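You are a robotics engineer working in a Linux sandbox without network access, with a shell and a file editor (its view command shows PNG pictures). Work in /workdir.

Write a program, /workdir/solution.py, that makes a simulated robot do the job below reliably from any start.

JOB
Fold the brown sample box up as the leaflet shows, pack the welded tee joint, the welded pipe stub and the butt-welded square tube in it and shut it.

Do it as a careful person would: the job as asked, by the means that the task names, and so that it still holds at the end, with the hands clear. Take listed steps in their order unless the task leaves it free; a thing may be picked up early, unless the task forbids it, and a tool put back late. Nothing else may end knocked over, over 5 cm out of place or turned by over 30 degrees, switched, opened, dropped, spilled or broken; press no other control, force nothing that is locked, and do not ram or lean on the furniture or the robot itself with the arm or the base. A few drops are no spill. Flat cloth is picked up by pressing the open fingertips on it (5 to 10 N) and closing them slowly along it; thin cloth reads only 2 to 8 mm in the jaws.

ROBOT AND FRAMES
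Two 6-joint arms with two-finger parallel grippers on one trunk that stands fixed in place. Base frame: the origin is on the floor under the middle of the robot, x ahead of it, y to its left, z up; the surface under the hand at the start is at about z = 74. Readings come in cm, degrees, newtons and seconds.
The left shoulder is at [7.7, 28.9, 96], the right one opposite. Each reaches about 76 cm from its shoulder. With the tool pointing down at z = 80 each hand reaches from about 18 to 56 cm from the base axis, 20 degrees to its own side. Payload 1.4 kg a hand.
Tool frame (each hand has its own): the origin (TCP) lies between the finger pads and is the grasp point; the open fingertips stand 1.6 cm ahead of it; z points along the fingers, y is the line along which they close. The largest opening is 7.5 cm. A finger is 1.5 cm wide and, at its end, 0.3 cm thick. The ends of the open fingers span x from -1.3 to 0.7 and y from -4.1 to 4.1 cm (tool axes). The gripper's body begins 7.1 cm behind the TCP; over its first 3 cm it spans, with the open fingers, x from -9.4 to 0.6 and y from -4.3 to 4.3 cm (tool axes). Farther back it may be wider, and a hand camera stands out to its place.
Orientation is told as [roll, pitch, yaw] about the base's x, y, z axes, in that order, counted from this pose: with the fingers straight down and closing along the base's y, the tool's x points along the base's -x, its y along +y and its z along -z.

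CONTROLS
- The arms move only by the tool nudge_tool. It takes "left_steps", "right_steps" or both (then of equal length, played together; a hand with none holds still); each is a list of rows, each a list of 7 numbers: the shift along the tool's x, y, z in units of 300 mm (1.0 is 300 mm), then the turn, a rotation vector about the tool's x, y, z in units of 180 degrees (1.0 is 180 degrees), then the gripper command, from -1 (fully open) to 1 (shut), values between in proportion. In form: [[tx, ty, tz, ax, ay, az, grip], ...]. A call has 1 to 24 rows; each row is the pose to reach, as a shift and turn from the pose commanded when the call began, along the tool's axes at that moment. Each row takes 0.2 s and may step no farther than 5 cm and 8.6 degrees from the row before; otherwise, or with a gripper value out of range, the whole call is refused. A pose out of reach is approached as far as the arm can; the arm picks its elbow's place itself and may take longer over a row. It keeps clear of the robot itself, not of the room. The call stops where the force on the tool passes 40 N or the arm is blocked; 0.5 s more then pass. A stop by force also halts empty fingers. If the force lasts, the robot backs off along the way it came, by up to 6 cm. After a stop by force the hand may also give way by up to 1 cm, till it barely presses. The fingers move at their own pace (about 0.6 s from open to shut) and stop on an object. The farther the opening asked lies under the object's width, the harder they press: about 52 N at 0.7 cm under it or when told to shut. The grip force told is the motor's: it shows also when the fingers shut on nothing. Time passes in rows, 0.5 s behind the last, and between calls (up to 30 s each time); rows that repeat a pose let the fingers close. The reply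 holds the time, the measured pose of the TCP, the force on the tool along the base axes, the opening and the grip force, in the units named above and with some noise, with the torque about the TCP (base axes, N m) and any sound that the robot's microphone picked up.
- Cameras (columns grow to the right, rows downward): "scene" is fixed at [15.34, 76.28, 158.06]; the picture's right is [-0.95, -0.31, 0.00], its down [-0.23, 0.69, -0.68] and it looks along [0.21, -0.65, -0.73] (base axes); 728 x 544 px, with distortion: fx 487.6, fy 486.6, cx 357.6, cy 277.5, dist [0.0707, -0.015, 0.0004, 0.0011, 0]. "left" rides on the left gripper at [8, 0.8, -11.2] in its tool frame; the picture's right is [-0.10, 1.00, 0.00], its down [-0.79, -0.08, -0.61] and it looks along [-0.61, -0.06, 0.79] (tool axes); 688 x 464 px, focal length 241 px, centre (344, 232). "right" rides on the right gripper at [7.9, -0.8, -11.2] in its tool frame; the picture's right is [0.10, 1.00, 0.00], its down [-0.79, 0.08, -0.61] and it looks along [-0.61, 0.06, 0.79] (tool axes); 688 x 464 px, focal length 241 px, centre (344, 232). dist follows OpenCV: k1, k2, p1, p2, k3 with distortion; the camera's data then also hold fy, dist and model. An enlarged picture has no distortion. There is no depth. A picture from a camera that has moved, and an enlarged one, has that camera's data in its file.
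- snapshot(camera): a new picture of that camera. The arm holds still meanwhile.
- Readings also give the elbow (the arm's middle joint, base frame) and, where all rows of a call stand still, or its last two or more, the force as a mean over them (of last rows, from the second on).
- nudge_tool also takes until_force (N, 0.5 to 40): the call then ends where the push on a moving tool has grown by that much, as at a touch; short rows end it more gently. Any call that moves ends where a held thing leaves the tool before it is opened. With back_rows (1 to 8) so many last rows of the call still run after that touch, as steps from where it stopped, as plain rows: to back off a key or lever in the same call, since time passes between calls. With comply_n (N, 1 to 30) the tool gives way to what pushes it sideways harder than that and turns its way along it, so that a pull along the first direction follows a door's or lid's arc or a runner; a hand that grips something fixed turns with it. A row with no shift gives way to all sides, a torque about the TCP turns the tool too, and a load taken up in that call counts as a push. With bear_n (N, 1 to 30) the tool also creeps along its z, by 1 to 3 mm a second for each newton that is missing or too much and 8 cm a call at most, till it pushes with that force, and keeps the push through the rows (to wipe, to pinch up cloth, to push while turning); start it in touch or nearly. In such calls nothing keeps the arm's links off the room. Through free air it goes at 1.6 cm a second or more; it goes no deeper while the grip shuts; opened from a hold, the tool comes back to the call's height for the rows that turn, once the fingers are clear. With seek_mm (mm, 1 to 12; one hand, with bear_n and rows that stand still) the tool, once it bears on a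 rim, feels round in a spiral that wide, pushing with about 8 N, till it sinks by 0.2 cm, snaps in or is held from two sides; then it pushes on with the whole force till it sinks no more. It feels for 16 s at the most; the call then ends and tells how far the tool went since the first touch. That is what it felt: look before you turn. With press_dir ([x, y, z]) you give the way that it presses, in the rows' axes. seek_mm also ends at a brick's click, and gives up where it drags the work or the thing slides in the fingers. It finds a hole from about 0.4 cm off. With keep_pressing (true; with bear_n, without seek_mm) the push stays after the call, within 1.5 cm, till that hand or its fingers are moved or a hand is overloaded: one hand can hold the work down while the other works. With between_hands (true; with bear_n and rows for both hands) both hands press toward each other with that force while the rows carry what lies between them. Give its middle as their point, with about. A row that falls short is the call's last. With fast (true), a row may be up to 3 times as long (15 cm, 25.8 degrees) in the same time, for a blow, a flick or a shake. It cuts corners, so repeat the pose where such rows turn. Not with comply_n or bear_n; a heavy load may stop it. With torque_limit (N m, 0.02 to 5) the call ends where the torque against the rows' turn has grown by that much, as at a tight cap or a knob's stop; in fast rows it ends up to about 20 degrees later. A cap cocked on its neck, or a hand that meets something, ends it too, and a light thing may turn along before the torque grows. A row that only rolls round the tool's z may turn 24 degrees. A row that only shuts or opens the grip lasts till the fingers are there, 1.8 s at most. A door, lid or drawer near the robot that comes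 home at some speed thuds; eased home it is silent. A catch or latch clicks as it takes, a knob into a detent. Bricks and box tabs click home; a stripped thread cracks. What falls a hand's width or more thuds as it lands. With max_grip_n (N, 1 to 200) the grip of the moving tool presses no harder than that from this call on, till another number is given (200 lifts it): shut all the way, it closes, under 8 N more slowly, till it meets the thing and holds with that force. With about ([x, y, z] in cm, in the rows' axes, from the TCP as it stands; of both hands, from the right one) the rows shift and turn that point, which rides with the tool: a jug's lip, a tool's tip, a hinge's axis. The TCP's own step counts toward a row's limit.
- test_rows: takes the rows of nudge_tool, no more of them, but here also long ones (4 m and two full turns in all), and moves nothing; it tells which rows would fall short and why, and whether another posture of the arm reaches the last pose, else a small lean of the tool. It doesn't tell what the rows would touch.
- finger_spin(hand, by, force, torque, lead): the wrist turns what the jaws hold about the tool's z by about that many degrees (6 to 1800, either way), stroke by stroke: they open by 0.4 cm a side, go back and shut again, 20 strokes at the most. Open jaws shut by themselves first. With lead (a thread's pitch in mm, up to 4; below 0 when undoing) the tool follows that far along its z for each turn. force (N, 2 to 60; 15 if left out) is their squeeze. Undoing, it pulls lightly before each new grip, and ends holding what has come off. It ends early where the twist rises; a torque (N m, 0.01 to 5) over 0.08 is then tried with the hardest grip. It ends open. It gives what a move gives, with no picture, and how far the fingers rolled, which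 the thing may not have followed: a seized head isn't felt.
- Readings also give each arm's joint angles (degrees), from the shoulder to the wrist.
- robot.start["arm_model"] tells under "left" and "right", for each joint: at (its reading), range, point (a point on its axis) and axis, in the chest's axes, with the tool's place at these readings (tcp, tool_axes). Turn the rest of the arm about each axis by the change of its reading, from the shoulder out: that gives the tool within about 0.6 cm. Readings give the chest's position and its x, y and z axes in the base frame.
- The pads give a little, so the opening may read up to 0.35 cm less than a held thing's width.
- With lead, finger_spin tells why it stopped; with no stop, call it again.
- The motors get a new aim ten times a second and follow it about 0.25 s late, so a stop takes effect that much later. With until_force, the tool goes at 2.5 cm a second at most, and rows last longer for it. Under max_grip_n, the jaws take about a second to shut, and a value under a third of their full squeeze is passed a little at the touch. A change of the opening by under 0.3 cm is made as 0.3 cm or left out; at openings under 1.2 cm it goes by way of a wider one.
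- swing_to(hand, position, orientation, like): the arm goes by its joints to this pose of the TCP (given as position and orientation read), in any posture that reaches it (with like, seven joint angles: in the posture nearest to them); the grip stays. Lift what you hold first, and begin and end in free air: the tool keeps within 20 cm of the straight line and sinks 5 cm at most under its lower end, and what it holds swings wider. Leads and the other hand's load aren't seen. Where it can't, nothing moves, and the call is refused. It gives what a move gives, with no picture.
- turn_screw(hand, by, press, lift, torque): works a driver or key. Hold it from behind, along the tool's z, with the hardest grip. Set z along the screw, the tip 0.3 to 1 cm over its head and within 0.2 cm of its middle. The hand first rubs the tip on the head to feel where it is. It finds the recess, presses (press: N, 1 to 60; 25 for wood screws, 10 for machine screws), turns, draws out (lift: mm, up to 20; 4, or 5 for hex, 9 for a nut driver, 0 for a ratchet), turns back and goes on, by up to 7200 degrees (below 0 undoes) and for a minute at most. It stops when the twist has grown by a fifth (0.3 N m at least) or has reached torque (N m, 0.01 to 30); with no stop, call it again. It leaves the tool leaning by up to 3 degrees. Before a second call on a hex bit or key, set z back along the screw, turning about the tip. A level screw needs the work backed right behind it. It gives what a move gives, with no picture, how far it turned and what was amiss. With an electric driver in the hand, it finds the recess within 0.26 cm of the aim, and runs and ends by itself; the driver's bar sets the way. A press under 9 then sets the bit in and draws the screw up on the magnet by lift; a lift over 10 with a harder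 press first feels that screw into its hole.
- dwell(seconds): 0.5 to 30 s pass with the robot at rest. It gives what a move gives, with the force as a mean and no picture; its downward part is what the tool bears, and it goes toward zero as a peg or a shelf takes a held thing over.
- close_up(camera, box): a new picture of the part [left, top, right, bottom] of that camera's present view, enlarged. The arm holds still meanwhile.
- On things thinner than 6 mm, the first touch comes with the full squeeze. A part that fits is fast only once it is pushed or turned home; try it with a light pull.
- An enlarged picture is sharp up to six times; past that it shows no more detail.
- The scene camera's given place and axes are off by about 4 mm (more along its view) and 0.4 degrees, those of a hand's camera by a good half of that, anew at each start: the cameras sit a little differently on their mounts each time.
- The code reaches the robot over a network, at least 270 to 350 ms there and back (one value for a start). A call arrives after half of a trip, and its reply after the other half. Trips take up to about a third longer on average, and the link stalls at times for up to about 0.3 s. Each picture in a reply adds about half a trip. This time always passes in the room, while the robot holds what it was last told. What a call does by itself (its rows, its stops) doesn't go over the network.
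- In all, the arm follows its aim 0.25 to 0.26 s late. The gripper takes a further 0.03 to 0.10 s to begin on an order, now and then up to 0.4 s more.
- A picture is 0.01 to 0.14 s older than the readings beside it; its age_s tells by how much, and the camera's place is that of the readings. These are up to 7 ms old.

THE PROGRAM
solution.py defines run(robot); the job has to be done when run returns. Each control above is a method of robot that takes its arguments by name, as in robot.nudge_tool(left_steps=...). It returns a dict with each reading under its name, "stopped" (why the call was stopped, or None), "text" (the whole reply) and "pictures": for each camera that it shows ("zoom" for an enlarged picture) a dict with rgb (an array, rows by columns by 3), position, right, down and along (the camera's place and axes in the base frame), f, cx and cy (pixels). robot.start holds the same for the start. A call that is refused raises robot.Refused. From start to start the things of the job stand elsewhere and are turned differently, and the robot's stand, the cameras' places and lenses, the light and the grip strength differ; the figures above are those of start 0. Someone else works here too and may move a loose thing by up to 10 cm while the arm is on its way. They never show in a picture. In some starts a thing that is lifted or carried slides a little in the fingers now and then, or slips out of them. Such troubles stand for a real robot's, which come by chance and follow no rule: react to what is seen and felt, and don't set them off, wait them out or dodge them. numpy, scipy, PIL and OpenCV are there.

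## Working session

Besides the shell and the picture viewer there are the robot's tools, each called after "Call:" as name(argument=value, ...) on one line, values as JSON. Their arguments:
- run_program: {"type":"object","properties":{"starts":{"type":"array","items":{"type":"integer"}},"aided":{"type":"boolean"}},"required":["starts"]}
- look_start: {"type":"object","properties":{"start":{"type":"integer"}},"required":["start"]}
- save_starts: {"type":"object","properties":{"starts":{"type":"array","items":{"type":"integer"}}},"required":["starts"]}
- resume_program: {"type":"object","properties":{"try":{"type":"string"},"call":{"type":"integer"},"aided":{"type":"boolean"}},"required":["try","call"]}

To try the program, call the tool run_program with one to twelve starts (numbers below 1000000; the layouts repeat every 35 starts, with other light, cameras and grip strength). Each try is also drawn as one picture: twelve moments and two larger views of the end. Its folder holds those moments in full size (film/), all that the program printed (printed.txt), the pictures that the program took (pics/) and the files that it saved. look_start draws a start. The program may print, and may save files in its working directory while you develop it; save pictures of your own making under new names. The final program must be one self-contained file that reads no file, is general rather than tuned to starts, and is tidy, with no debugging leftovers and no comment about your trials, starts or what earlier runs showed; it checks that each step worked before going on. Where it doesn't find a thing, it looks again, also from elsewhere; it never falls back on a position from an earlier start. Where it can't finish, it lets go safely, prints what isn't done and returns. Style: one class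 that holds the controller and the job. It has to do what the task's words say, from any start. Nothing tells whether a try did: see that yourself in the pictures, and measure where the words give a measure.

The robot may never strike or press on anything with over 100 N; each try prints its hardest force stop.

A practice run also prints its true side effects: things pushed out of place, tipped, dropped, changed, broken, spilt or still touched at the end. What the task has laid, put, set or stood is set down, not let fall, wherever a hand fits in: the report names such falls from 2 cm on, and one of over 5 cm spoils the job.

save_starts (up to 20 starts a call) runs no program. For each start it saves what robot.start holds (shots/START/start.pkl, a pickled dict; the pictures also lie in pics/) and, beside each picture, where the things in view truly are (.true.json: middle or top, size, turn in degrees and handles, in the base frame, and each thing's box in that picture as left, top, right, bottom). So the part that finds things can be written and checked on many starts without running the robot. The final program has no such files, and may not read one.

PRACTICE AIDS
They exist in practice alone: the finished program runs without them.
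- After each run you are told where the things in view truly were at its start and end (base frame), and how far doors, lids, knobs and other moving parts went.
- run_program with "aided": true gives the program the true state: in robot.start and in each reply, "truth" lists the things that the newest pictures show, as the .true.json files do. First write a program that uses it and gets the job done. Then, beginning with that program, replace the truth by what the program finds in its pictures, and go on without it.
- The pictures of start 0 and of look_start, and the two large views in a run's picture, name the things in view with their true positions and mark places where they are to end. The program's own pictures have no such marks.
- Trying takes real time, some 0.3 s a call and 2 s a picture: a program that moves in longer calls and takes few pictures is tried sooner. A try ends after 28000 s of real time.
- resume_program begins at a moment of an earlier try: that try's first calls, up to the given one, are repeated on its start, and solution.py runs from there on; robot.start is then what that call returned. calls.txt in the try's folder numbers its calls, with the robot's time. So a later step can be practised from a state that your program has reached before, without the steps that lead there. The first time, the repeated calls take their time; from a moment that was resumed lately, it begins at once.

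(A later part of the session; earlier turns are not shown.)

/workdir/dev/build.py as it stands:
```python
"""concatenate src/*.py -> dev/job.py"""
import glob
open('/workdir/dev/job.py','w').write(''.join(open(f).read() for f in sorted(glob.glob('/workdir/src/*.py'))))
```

View /tmp/a.png

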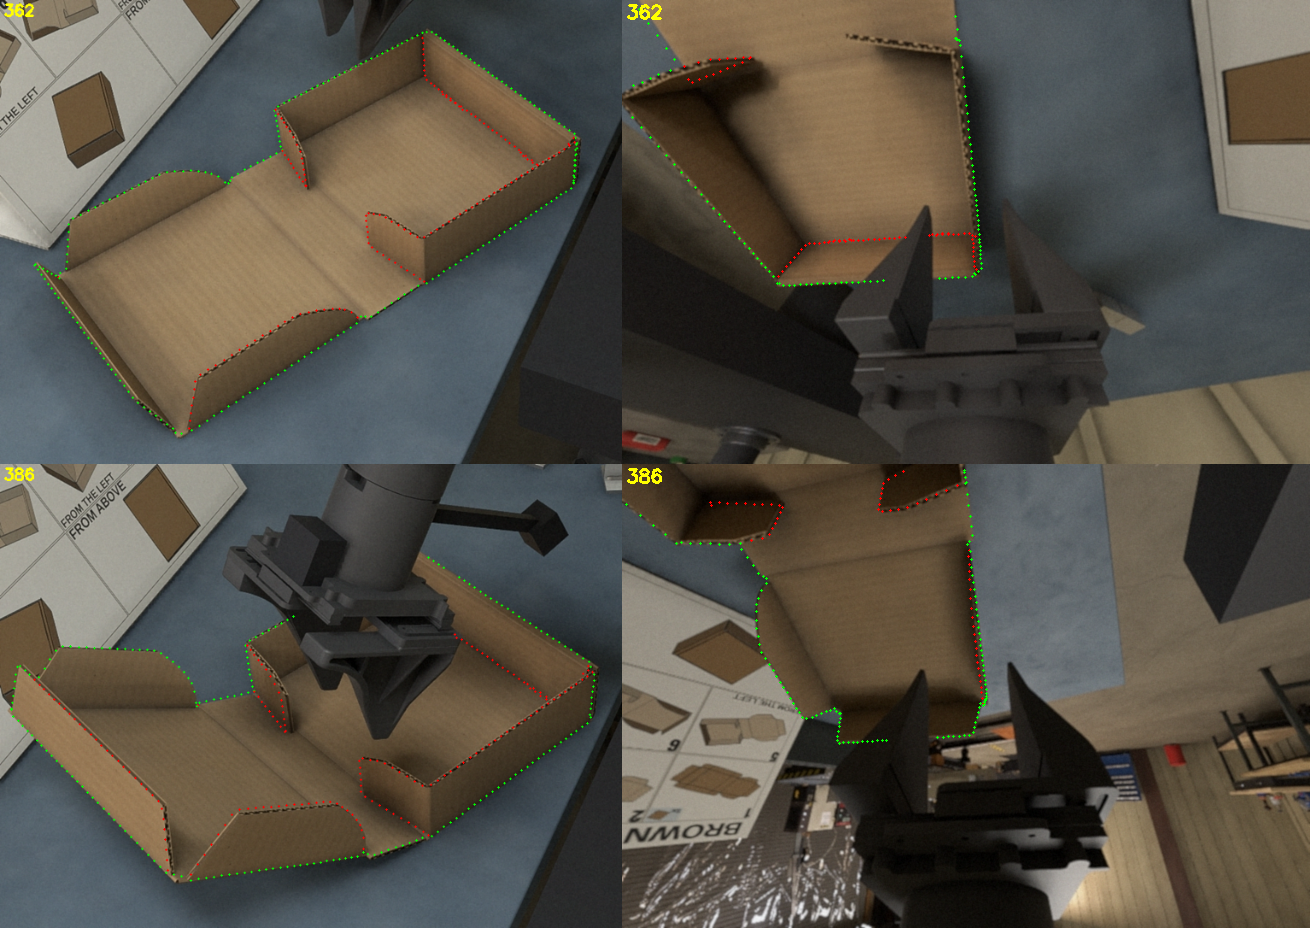

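```bash
cd /workdir && wc -l src/*.py && cat solution.py && cat dev/harness.py
```

```text
  160 src/a_head.py
  210 src/b_arm.py
  324 src/c_see.py
  138 src/d_find.py
  175 src/e_fold.py
  113 src/f_plan.py
  197 src/g_steps.py
   81 src/h_lid.py
 1398 total
import sys; sys.path.insert(0,'/workdir/dev')
from harness import *
def run(robot):
    b=Dev(robot,('075_start27',351)); b.show=('BW','L','LF','LLW','RLW','LBE','RBE','LS','RS')
    b.fold_ear('left back ear',160,4,30)
    b.fold_ear('right back ear',172,4.7,30)
    b.mark('ears')
import sys,pickle,os,time,json; sys.path.insert(0,'/workdir/dev')
import runpy; runpy.run_path('/workdir/dev/build.py')
from job import *
import job
np.set_printoptions(precision=2,suppress=True,linewidth=200)
SHORT={n:''.join(w[0] for w in n.split()).upper() for n in NAMES}
VERBOSE,FIX=False,True
DRY=bool(os.environ.get('DRY'))
class Dev(BoxPacker):
    def __init__(s,robot,resume=None):
        s.n=0; s.T={}; s.k=0; s.log=[]
        if resume:
            run,name=resume
            if isinstance(name,int):
                V,d=pickle.load(open(f'/workdir/runs/{run}/view_{name:03d}.pkl','rb')); s.__dict__.update(d); s.edges=s.edge_samples(); s.reply=s.reply|{'pictures':{}}
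                s.scene={**pickle.load(open(f"/workdir/shots/{int(run.split('start')[1])%35}/start.pkl",'rb'))['pictures']['scene'],'name':'scene'} if 'scene' not in d else d['scene']
                BoxPacker.track(s,[s.view(v['name'],v) for v in V])
            else: s.__dict__.update(pickle.load(open(f'/workdir/runs/{run}/mark_{name}.pkl','rb')))
            s.robot=robot; s.log=[]; s.edges=s.edge_samples()
            if DRY: robot.resume(s)
        else: super().__init__(robot)
        s.take(robot.start)
    def take(s,r):
        for t in r.get('truth') or []: s.T[t['name'].replace('brown sample box ','')]=t
    def mark(s,name):
        print('MARK',name,'call',s.n,'t',s.reply['t'])
        pickle.dump({k:v for k,v in s.__dict__.items() if k not in('robot','log')}|{'reply':s.reply|{'pictures':{}}},open(f'mark_{name}.pkl','wb'))
    def call(s,name,**k):
        s.n+=1; r=super().call(name,**k); s.take(r)
        if r.get('stopped'): print('STOPPED',s.n,r['stopped'][:70])
        for l in r.get('text','').split('\n'):
            if l and not l.startswith(('t:','left_','right_','chest','left joints','right joints','taken','stop')) and 'its own' not in l: print('NOTE',s.n,l[:200])
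        return r
    def move(s,ways,step=3.,turn=7.,hold=0,**k):
        P={h:s.rows(h,w,step,turn) for h,w in ways.items()}; n=max(map(len,P.values()))
        cur={h:(P[h]+P[h][-1:]*n)[:n] if h in P else [(*s.command[h],s.jaws[h])]*n for h in HANDS}
        B={h:[s.body(h,*x) for x in cur[h][::2]+cur[h][-1:]] for h in HANDS}
        g=min(s.gap(a,b) for a,b in zip(*B.values())); m=min(s.freedom(h,p,R) for h in P for p,R,_ in P[h])
        pl=min((np.linalg.norm(np.maximum(0,np.maximum(vec(-15,-43,86)-b[:-9,:3],b[:-9,:3]-vec(15,43,92))),axis=1)-b[:-9,3]).min() for h in P for b in B[h])
        if g<.5 or m<1 or pl<1: print(f'WARN call {s.n+1} gap {g:.1f} joint {m:.0f} plat {pl:.1f}')
        return super().move(ways,step,turn,hold,**k)
    def aim(s,hand,point,R,at=TIP,push=None): return super().aim(hand,point,R,at,None if DRY else push)
    def truth(s):
        b=s.T.get('brown sample box')
        if not b: return ''
        return ' '.join(f"{SHORT[n]}={s.T[n]['now']:.0f}" for n in NAMES[1:] if n in s.T and abs(s.T[n]['now'])>=1.5 and (s.show is None or SHORT[n] in s.show))+f" |{b['centre'][0]},{b['centre'][1]},{b['yaw']:.0f}"+(f" tilt {b['tilt']} z{b['centre'][2]}" if b['tilt'] else '')
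    def est(s): return ' '.join(f"{SHORT[n]}={s.angle(n):.0f}" for n in NAMES[1:] if abs(s.angle(n))>=1.5)+' |%.1f,%.1f,%.1f'%tuple(s.state[BOX])
    def note(s,tag,hand=None,*more):
        if DRY and not tag.startswith('cho'): return
        o=f"w{s.width(hand):.2f} g{s.reply[hand+'_gripper_force']:.0f} F{np.round(s.reply[hand+'_force']).astype(int)}" if hand else ''
        if hand and s.tips:
            p,R=s.tool(hand); B,t=(x[0] for x in s.frames())
            o+=' tips '+' '.join(str(np.round((p+R@(PAD+Y*k*s.width(hand)/2)-t)@B+[0,0,.15],1)) for k in(-1,1))+' z'+str(np.round(R[:,2]@B,2))
        print(f'[{s.n}] {tag}',o,*[np.round(m,2) if not isinstance(m,str) else m for m in more],*(() if tag.startswith('cho') else ('T:',s.truth())))
    def overlay(s,view,tag=''):
        cam=s.camera(view); im=view['rgb'].copy(); e,px,_,_,on=s.visible_edges(cam,s.frames(),s.edges)
        for p,o in zip(px,on): cv2.circle(im,(int(p[0]),int(p[1])),1,(255,0,0) if o else (0,255,0),-1)
        cv2.putText(im,tag,(4,18),0,.6,(255,255,0),2); return im[...,::-1]
    def errors(s):
        b=s.T.get('brown sample box')
        if not b or not hasattr(s,'gauge'): return np.zeros(3),{}
        d=s.state[BOX]-s.gauge-np.r_[b['centre'][:2],b['yaw']]; d[2]=wrap(d[2])
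        return d,{n:s.angle(n)-s.T[n]['now'] for n in NAMES[1:] if n in s.T}
    def track(s,views):
        if DRY: return [100]*len(views)
        pickle.dump(([{k:x for k,x in v.items() if k not in('light','tone')} for v in views],{k:v for k,v in s.__dict__.items() if k not in('robot','log','scene')}|{'scene':s.scene|{'rgb':np.zeros(s.scene['rgb'].shape[:2]+(0,))},'reply':s.reply|{'pictures':0}}),open(f'view_{s.n:03d}.pkl','wb'))
        t=time.process_time(); m=super().track(views); t=time.process_time()-t; d,e=s.errors()
        cv2.imwrite(f'ov_{s.n:03d}.png',np.hstack([cv2.resize(i,(i.shape[1]*464//i.shape[0],464)) for i in (s.overlay(v,f'{s.n}') for v in views)]))
        bad=abs(d[:2]).max()>.9 or abs(d[2])>2.5 or any(abs(x)>9 for x in e.values())
        if bad or VERBOSE: print(f'[{s.n}] look {list(map(int,m))}',np.round(d,1),*[f'{SHORT[n]}{x:+.0f}' for n,x in e.items() if abs(x)>2.5],'BAD'*int(bad))
        if bad and FIX: s.cheat()
        return m
    def peek(s,hand):
        if s.peeking and not DRY: s.call('snapshot',camera=hand)
    peeking=False; show=None; tips=False
    def cheat(s,box=True,spread=2.):
        "take angles (and a rough box pose) from the truth"
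        if DRY: return
        for n in NAMES[1:]:
            if n in s.T: s.expect(CREASE[n],spread if abs(s.T[n]['now'])>1 else .3,s.T[n]['now'])
        b=s.T['brown sample box']
        if box: s.expect(BOX,[.4,.4,1],np.r_[b['centre'][:2],b['yaw']]+s.gauge)
    def room27(s):
        s.leaflet,s.bench_edge,s.bench_end=(60.5,-.07,-4),21,-45; s.parts=[SimpleNamespace(centre=vec(*c),radius=4) for c in((27,-19),(38,-20),(48,-16))]
    def begin(s):
        V=[s.view(c,s.robot.start['pictures'][c]) for c in ('scene','left','right')]
        for v in V[1:]: s.find_fingertips(v)
        s.find_blank(V); b=s.T['brown sample box']; s.gauge=(s.state[BOX]-np.r_[b['centre'][:2],b['yaw']])*[1,1,0]
class Mock:
    class Refused(Exception): pass
    def __init__(s,n):
        s.start=pickle.load(open(f'/workdir/shots/{n%35}/start.pkl','rb')); T={}
        for c in ['scene','left','right']:
            for t in json.load(open(f'/workdir/shots/{n%35}/pics/000_{c}.true.json'))['things']: T[t['name']]=t
        s.start['truth']=list(T.values()); s.r=dict(s.start); s.r['text']=''
        s.c={h:(np.array(s.start[h+'_position']),Rotation.from_euler('xyz',s.start[h+'_orientation'],degrees=True).as_matrix()@DOWN) for h in HANDS}
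    def resume(s,b):
        s.c=dict(b.command); s.start=dict(s.start,truth=[]); s.r={**b.reply,'truth':[],'text':'','stopped':None,'pictures':s.r['pictures']}
    def nudge_tool(s,**k):
        for h in HANDS:
            if h+'_steps' in k:
                r=np.array(k[h+'_steps'][-1]); p,R=s.c[h]; s.c[h]=(p+R@r[:3]*30,R@rot(r[3:6]*180)); s.r[h+'_gripper_width']=max(.25,3.75*(1-r[6]))
                s.r[h+'_position']=list(s.c[h][0]); s.r[h+'_orientation']=list(Rotation.from_matrix(s.c[h][1]@DOWN).as_euler('xyz',degrees=True))
        return dict(s.r)
    def snapshot(s,camera): return dict(s.r)
    def close_up(s,camera,box): return {**s.r,'pictures':{**s.r['pictures'],'zoom':s.r['pictures'][camera]}}
    def dwell(s,seconds): return dict(s.r)
```

```bash
cd /workdir && cat src/a_head.py src/b_arm.py
```

```text
"""Fold a flat mailer box, pack three welded samples in it and shut it.

Lengths are in cm, angles in degrees, forces in N. The box's own axes are u
(from its left side to its right side) and v (from its front towards the lid).
"""
from itertools import product
from types import SimpleNamespace

import cv2
import numpy as np
from scipy.ndimage import gaussian_filter, map_coordinates
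from scipy.spatial.transform import Rotation

HANDS = ('left', 'right')
OTHER = {'left': 'right', 'right': 'left'}
SIGN = {'left': 1, 'right': -1}
X, Y, Z = np.eye(3)
DOWN = np.diag([-1., 1., -1.])            # tool axes at roll, pitch and yaw 0
TIP = np.array([0, 0, 1.6])               # fingertips in the tool frame
PAD = np.array([-.3, 0, 1.6])             # middle of their ends
OPEN = 7.5
TABLE, CARD = 74., .3
PLAN_CORNER, PLAN_SIZE = (5, -55), (80, 130)               # the part of the bench that is mapped

UPPER_ARM, FOREARM = 26.4, np.hypot(24.5, 6)
JOINT_RANGE = np.array([[-148, 173], [-88, 118], [2, 175], [-88, 88], [2, 178], [-118, 118.]])
PARKED = {'left': (-35, -20, 100, 80, 90, 0), 'right': (0, -20, 100, 80, 90, 0)}
HULL = np.array([[-.3, 3, 1, 1], [-.3, -3, 1, 1], [0, 3.2, -8.4, 1.4], [0, -3.2, -8.4, 1.4],
                 [-8.3, 3.2, -8, 1.6], [-8.3, -3.2, -8, 1.6], [8.6, 0, -12, 2.4],
                 [-4.4, 0, -16.6, 4.5]])                   # balls (x, y, z, radius) round a hand
JOINT_STIFFNESS = np.array([80, 80, 80, 10, 10, 10.])      # N m per radian


def vec(*values):
    return np.array(values, float)


def unit(v):
    return np.asarray(v, float) / np.linalg.norm(v)


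def cos(angle):
    return np.cos(np.radians(angle))


def sin(angle):
    return np.sin(np.radians(angle))


def atan2(y, x):
    return np.degrees(np.arctan2(y, x))


def wrap(angle, period=360):
    return (angle + period / 2) % period - period / 2


def rot(axis, angle=1.):
    """Rotation by the vector axis * angle."""
    return cv2.Rodrigues(np.radians(np.asarray(axis, float) * angle))[0]


def rotvec(R):
    return Rotation.from_matrix(R).as_rotvec(degrees=True)


def tool_axes(z, x):
    """Tool orientation with the fingers along z and the camera towards x."""
    z = unit(z)
    x = unit(x - (x @ z) * z)
    return np.stack([x, np.cross(z, x), z], 1)


def steps(a, b, size):
    """Evenly spaced values after a, up to and with b."""
    return np.linspace(a, b, int(abs(b - a) / size) + 2)[1:]


def through(*corners, size=8):
    """Tuples that lead from corner to corner, with no value changing by more than `size`."""
    corners = np.array(corners, float)
    return [a + (b - a) * t for a, b in zip(corners, corners[1:])
            for t in steps(0, 1, size / max(size, abs(b - a).max()))]


def blank_panels():
    """The die cut: name -> (parent, point on the crease, outward direction, outline)."""
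    def both(half):
        return half + [(-u, v) for u, v in half[::-1]]

    def flip(outline, su, sv=1):
        return [(su * u, sv * v) for u, v in outline]

    side = [(10.15, -8.45), (15.45, -8.45), (15.45, 8.45), (10.15, 8.45)]
    ear = [(10.5, 8.32), (15.3, 8.32), (15.3, 12.3), (14.35, 14.3), (10.5, 14.3)]
    wing = [(9.7, 14.5), (10.7, 14.8), (11.55, 15.4), (12.4, 16.3), (13.25, 17.6),
            (14.2, 19.6), (14.2, 27.9), (9.7, 29.55)]
    panels = {
        'base': (None, (0, 0), (0, 0), both([(10.15, -8.65), (10.15, 8.65)])),
        'front wall': ('base', (0, -8.65), (0, -1), both([(10.2, -14.), (10.2, -8.65)])),
        'wall top': ('front wall', (0, -13.96), (0, -1), both([(9.85, -14.64), (9.85, -13.96)])),
        'inner wall': ('wall top', (0, -14.64), (0, -1), both([(9.6, -19.8), (9.85, -14.64)])),
        'back wall': ('base', (0, 8.65), (0, 1), both([(10.2, 8.65), (10.2, 14.)])),
        'lid': ('back wall', (0, 13.96), (0, 1), both([(9.7, 13.96), (9.7, 30.28)])),
        'lid flap': ('lid', (0, 30.28), (0, 1), both([(9.15, 30.28), (8.1, 34.8)]))}
    for name, su in (('left', -1), ('right', 1)):
        panels[f'{name} side'] = ('base', (su * 10.15, 0), (su, 0), flip(side, su))
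        for end, sv in (('front', -1), ('back', 1)):
            panels[f'{name} {end} ear'] = (f'{name} side', (su * 12.9, sv * 8.32), (0, sv),
                                           flip(ear, su, sv))
        panels[f'{name} lid wing'] = ('lid', (su * 9.7, 23.7), (su, 0), flip(wing, su))
    return panels


PANELS = blank_panels()
NAMES = list(PANELS)
PARENTS = np.array([NAMES.index(PANELS[name][0] or name) for name in NAMES])
# Flaps that are taken by their edge: their length, and where along the crease that can be done.
FLAPS = {'left side': (5.3, (-5, 0, 5)), 'right side': (5.3, (-5, 0, 5)),
         'left lid wing': (4.5, (-1.5, 1.5)), 'right lid wing': (4.5, (-1.5, 1.5)),
         'lid flap': (4.52, (-3, 0, 3)), 'wall top': (5.84, (3.3,)), 'inner wall': (5.16, ())}

# Layout of the estimated state: each arm's errors (6 joints, foot, camera mount),
# the scene camera's error, the box (x, y, yaw) and the angle of every crease.
ARM = {'left': np.arange(15), 'right': np.arange(15, 30)}
SCENE = np.arange(30, 36)
BOX = np.arange(36, 39)
CREASE = {name: 39 + i for i, name in enumerate(NAMES[1:])}
STATES = 39 + len(CREASE)


class Trouble(Exception):
    """A step did not work and cannot be made good."""


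class BoxPacker:
    """The controller and the job."""

    def __init__(self, robot):
        self.robot = robot
        self.reply = start = robot.start
        self.command = {h: self.reading(h) for h in HANDS}
        self.jaws = {h: OPEN for h in HANDS}
        self.scene = {**start['pictures']['scene'], 'name': 'scene'}
        self.mount = {}
        for h in HANDS:
            p, R = self.command[h]
            picture = start['pictures'][h]
            self.mount[h] = (R.T @ (picture['position'] - p), R.T @ self.camera_axes(picture))
        self.state = np.zeros(STATES)
        spread = np.full(STATES, .2)
        for h in HANDS:
            spread[ARM[h]] = [.7, .7, .7, 4, 2.5, 2.5, 1.8, .8, .8, .2, .2, .2, .25, .25, .25]
        spread[SCENE] = [.4, .4, .4, .35, .35, .35]
        self.covariance = np.diag(spread ** 2)
        self.leaflet, self.bench_edge, self.bench_end, self.parts = (57, 0, -15), 31, -38, []
        self.borders = [self.border(name) for name in NAMES]
        self.edges = self.edge_samples()
        self.carried_by = np.array([[self.hangs_on(a, b) for b in CREASE] for a in NAMES])

    # ------------------------------------------------------------------ kinematics

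    @staticmethod
    def joints_for(hand, p, R):
        """Joint angles for tool poses, and how much reach is to spare."""
        s = SIGN[hand]
        x, y, z = np.moveaxis(p - R @ vec(4.4, 0, 16.63) - vec(6, 30 * s, 96), -1, 0)
        azimuth = atan2(y, x)
        ahead = cos(azimuth)[..., None] * R[..., 0, :] + sin(azimuth)[..., None] * R[..., 1, :]
        aside = cos(azimuth)[..., None] * R[..., 1, :] - sin(azimuth)[..., None] * R[..., 0, :]
        pitch = atan2(ahead[..., 2], -R[..., 2, 2])
        sideways = atan2(aside[..., 2], np.hypot(ahead[..., 2], R[..., 2, 2]))
        out, up = np.hypot(x, y) - 2 - 7.4 * sin(pitch), z + 7.4 * cos(pitch)
        span = np.hypot(out, up)
        bend = np.degrees(np.arccos(np.clip(
            (span ** 2 - UPPER_ARM ** 2 - FOREARM ** 2) / (2 * UPPER_ARM * FOREARM), -1, 1)))
        shoulder = atan2(out, up) - atan2(FOREARM * sin(bend), UPPER_ARM + FOREARM * cos(bend))
        elbow = bend + atan2(6, 24.5)
        raised = cos(pitch) * R[..., 2, 0] - sin(pitch) * ahead[..., 0]
        roll = atan2(-cos(sideways) * aside[..., 0] - sin(sideways) * raised,
                     -cos(pitch) * ahead[..., 0] - sin(pitch) * R[..., 2, 0])
        q = np.stack([-s * azimuth, shoulder, elbow, 180 - pitch - shoulder - elbow,
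                      90 + s * sideways, s * roll], -1)
        return q, UPPER_ARM + FOREARM - span

    @staticmethod
    def pose_for(hand, q):
        """Tool position and axes at these joint angles, with the joints' axes and places."""
        s = SIGN[hand]
        heading = rot(Z, -s * q[0])
        foot = vec(6, 30 * s, 96)
        shoulder = foot + 2 * heading[:, 0]
        elbow = shoulder + heading @ rot(Y, q[1]) @ (UPPER_ARM * Z)
        knuckle = elbow + heading @ rot(Y, q[1] + q[2] - 90) @ vec(24.5, 0, 6)
        link = heading @ rot(Y, q[1] + q[2] + q[3] - 180)
        wrist = knuckle - 7.4 * link[:, 2]
        R = link @ rot(X, s * (q[4] - 90)) @ rot(Z, s * q[5]) @ DOWN
        axes = np.array([-s * Z, *[heading[:, 1]] * 3, s * link[:, 0], -s * R[:, 2]])
        places = np.array([foot, shoulder, elbow, knuckle, wrist, wrist])
        return wrist + 4.4 * R[:, 0] + 16.63 * R[:, 2], R, axes, places

    def reading(self, hand):
        angles = self.reply[f'{hand}_orientation']
        return (np.array(self.reply[f'{hand}_position']),
                Rotation.from_euler('xyz', angles, degrees=True).as_matrix() @ DOWN)

    def truly(self, hand, p, R, state=None):
        """Where the tool really is when it reads p and R."""
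        errors = (self.state if state is None else state)[ARM[hand]]
        p, R, axes, places = self.pose_for(hand, self.joints_for(hand, p, R)[0] + errors[:6])
        return p + errors[6:9], R, axes, places + errors[6:9]

    def tool(self, hand):
        return self.truly(hand, *self.reading(hand))[:2]

    def point(self, hand, at=TIP):
        p, R = self.tool(hand)
        return p + R @ at

    def width(self, hand):
        return self.reply[f'{hand}_gripper_width']

    def aim(self, hand, point, R, at=TIP, push=None):
        """The command that puts the tool's point `at` on `point`, pushing with force `push`."""
        errors = self.state[ARM[hand]]
        q, spare = self.joints_for(hand, point - R @ at - errors[6:9], R)
        if spare < 0:
            raise Trouble(f'the {hand} hand cannot reach {point.round()}')
        if push is not None:
            _, _, axes, places = self.pose_for(hand, q)
            torques = np.cross(axes, (point - errors[6:9] - places) / 100) @ push
            lead = np.degrees(torques / JOINT_STIFFNESS)
            offset = np.linalg.norm(self.pose_for(hand, q + lead)[0] - self.pose_for(hand, q)[0])
            q = q + lead * min(1, 9.2 / max(offset, 1))
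        return self.pose_for(hand, q - errors[:6])[:2]

    def freedom(self, hand, p, R):
        """How far (degrees) a command is from the nearest joint limit."""
        q, spare = self.joints_for(hand, p, R)
        return min((q - JOINT_RANGE[:, 0]).min(), (JOINT_RANGE[:, 1] - q).min(), 8 * spare)

    def ease(self, hand, points, R):
        """Room (degrees; a cm counts four) that the arm has with its fingertips at these poses."""
        errors = self.state[ARM[hand]]
        p = points - R @ PAD
        q, spare = self.joints_for(hand, p - errors[6:9], R)
        q = q - errors[:6]
        joints = np.minimum(q - JOINT_RANGE[:, 0], JOINT_RANGE[:, 1] - q).min(-1)
        balls = p[..., None, :] + HULL[:, :3] @ np.swapaxes(R, -1, -2)
        room = self.clearance(balls) - HULL[:, 3]
        bench = balls[..., 2:, 2] - HULL[2:, 3] - TABLE
        footing = np.where(points[..., 2] < TABLE + .5, points[..., 0] - self.bench_edge - 1, 9)
        return np.min([joints, 8 * spare, 4 * room.min(-1), 4 * bench.min(-1), 4 * footing], 0)

    def clearance(self, points):
        """Distance from the robot's own platform, the leaflet and the wall."""
        x, y, z = np.moveaxis(points, -1, 0)
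        platform = np.hypot(np.maximum(x - 15, 0), np.maximum(abs(z - 89) - 3, 0))
        foot, slope, right_end = self.leaflet
        leaflet = np.maximum(foot + slope * y + .25 * (z - TABLE) - x, right_end - y)
        return np.min([platform, leaflet, y - self.bench_end], 0)

    def body(self, hand, p, R, width):
        """Balls (x, y, z, radius) that cover the hand, then the arm."""
        balls = [(x, side * (width / 2 + (1.6 - z) * .12), z, r) for side in (-1, 1)
                 for z, xs, r in ((1., (-.3,), .5), (-.2, (-1.2, 0), .6),
                                  (-1.6, (-2.3, -1.2, -.1), .75), (-3.1, (-3.4, -1.8, -.2), .9),
                                  (-4.7, (-4.7, -2.5, -.3), 1.05),
                                  (-6.3, (-8.3, -6.3, -4.3, -2.3, -.3), 1.2)) for x in xs]
        balls += [(x, y, -8.6, 1.5) for x in (-8, -4.4, -.8) for y in (-3, 0, 3)]
        balls += [(-4.4, 0, z, 3.3) for z in (-11, -14, -17)] + [(-8.8, 0, -11, 2)]
        balls += [(x, 0, -12, .9) for x in (0, 2, 4, 6)] + [(8.6, 0, -12, 2.4)]
        balls = np.array(balls)
        p, R, axes, (_, shoulder, elbow, knuckle, wrist, _) = self.truly(hand, p, R)
        balls[:, :3] = balls[:, :3] @ R.T + p
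        out = SIGN[hand] * axes[4]
        arm = [(*(wrist + 6 * out), 3.6), (*(.6 * knuckle + .4 * wrist + 4 * out), 3.4)]
        arm += [(*(elbow + (knuckle - elbow) * t), 4.) for t in (1, .8, .6, .4, .2)]
        arm += [(*(shoulder + (elbow - shoulder) * t), 4.5) for t in (1, .8, .55, .3)]
        return np.vstack([balls, arm])

    @staticmethod
    def gap(a, b):
        return (np.linalg.norm(a[:, None, :3] - b[None, :, :3], axis=2)
                - a[:, None, 3] - b[None, :, 3]).min()

    # ------------------------------------------------------------------ motion

    def call(self, name, **arguments):
        reply = getattr(self.robot, name)(**arguments)
        if 'left_position' in reply:
            self.reply = reply
        return reply

    def rows(self, hand, way, step, turn):
        """Cut a way of (position, axes[, opening]) commands into short rows."""
        rows = []
        (p0, R0), w0 = self.command[hand], self.jaws[hand]
        for p, R, *opening in way:
            w = opening[0] if opening else w0
            spin = rotvec(R0.T @ R)
            n = max(1, int(np.ceil(max(np.linalg.norm(p - p0) / step,
                                       np.linalg.norm(spin) / turn) - 1e-6)))
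            rows += [(p0 + (p - p0) * t, R0 @ rot(spin, t), w0 + (w - w0) * t)
                     for t in np.arange(1, n + 1) / n]
            p0, R0, w0 = p, R, w
        return rows

    def move(self, ways, step=3., turn=7., hold=0, **options):
        """Play one way for each hand named. Returns why it was stopped, or None."""
        rows = {h: self.rows(h, way, step, turn) for h, way in ways.items()}
        n = max(map(len, rows.values())) + hold
        rows = {h: r + r[-1:] * (n - len(r)) for h, r in rows.items()}
        for first in range(0, n, 24):
            arguments = dict(options)
            for h in rows:
                p0, R0 = self.command[h]
                arguments[f'{h}_steps'] = [
                    [*(R0.T @ (p - p0) / 30).tolist(), *(rotvec(R0.T @ R) / 180).tolist(),
                     float(np.clip(1 - 2 * w / OPEN, -1, 1))]
                    for p, R, w in rows[h][first:first + 24]]
            reply = self.call('nudge_tool', **arguments)
            for h in rows:
                *self.command[h], self.jaws[h] = rows[h][first:first + 24][-1]
            stopped = reply['stopped'] or ('out of reach' if 'out of reach' in reply['text'] else None)
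            if stopped:
                rest = {h: [self.command[h]] for h in HANDS}
                self.command = {h: self.reading(h) for h in HANDS}
                if 'held thing left' not in stopped:
                    return stopped
                row = first + int(stopped.split('row ')[1].split()[0]) - 1
                rest.update({h: r[row:] for h, r in rows.items()})
                return self.move(rest, max(step, 3), max(turn, 7), **options)
        return None

    def set_jaws(self, hand, width, hold=3, **options):
        return self.move({hand: [(*self.command[hand], width)]}, hold=hold, **options)

    def by_joints(self, hand, start, goal):
        """Commands from one pose to another with all joints moving evenly."""
        a, b = self.joints_for(hand, *start)[0], self.joints_for(hand, *goal)[0]
        return [self.pose_for(hand, a + (b - a) * t)[:2]
                for t in steps(0, 1, 7 / max(1, abs((b - a) * [1.4, 1, 1, 1, 1, 1]).max()))]

    def park(self, hand):
        goal = self.pose_for(hand, PARKED[hand])[:2]
        if np.linalg.norm(self.command[hand][0] - goal[0]) > 3:
            self.travel(hand, goal, OPEN)

    def travel(self, hand, goal, width=None):
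        """Rise above the box, cross over and come down on the command `goal`."""
        height = max(self.corners()[:, 2].max() + 2.5, TABLE + 6)

        def lifted(p, R):
            low = (lambda b: (b[:, 2] - b[:, 3]).min())(self.body(hand, p, R, OPEN))
            q = self.joints_for(hand, p + Z * max(0, height - low), R)[0]
            return self.pose_for(hand, np.clip(q, JOINT_RANGE[:, 0] + 2, JOINT_RANGE[:, 1] - 2))[:2]

        start, over = lifted(*self.command[hand]), lifted(*goal)
        width = self.jaws[hand] if width is None else width
        way = [start] + [(*lifted(*pose), width) for pose in self.by_joints(hand, start, over)]
        if self.move({hand: way + [goal]}, step=4.5, turn=8.4, hold=1):
            raise Trouble(f'the {hand} arm was stopped on its way')

    def settle(self, hand, goal):
        """Take out what the soft joints leave between the command and the reading."""
        p, R = self.reading(hand)
        command = self.command[hand]
        self.move({hand: [(command[0] + goal[0] - p, goal[1] @ R.T @ command[1])]}, hold=1)
```

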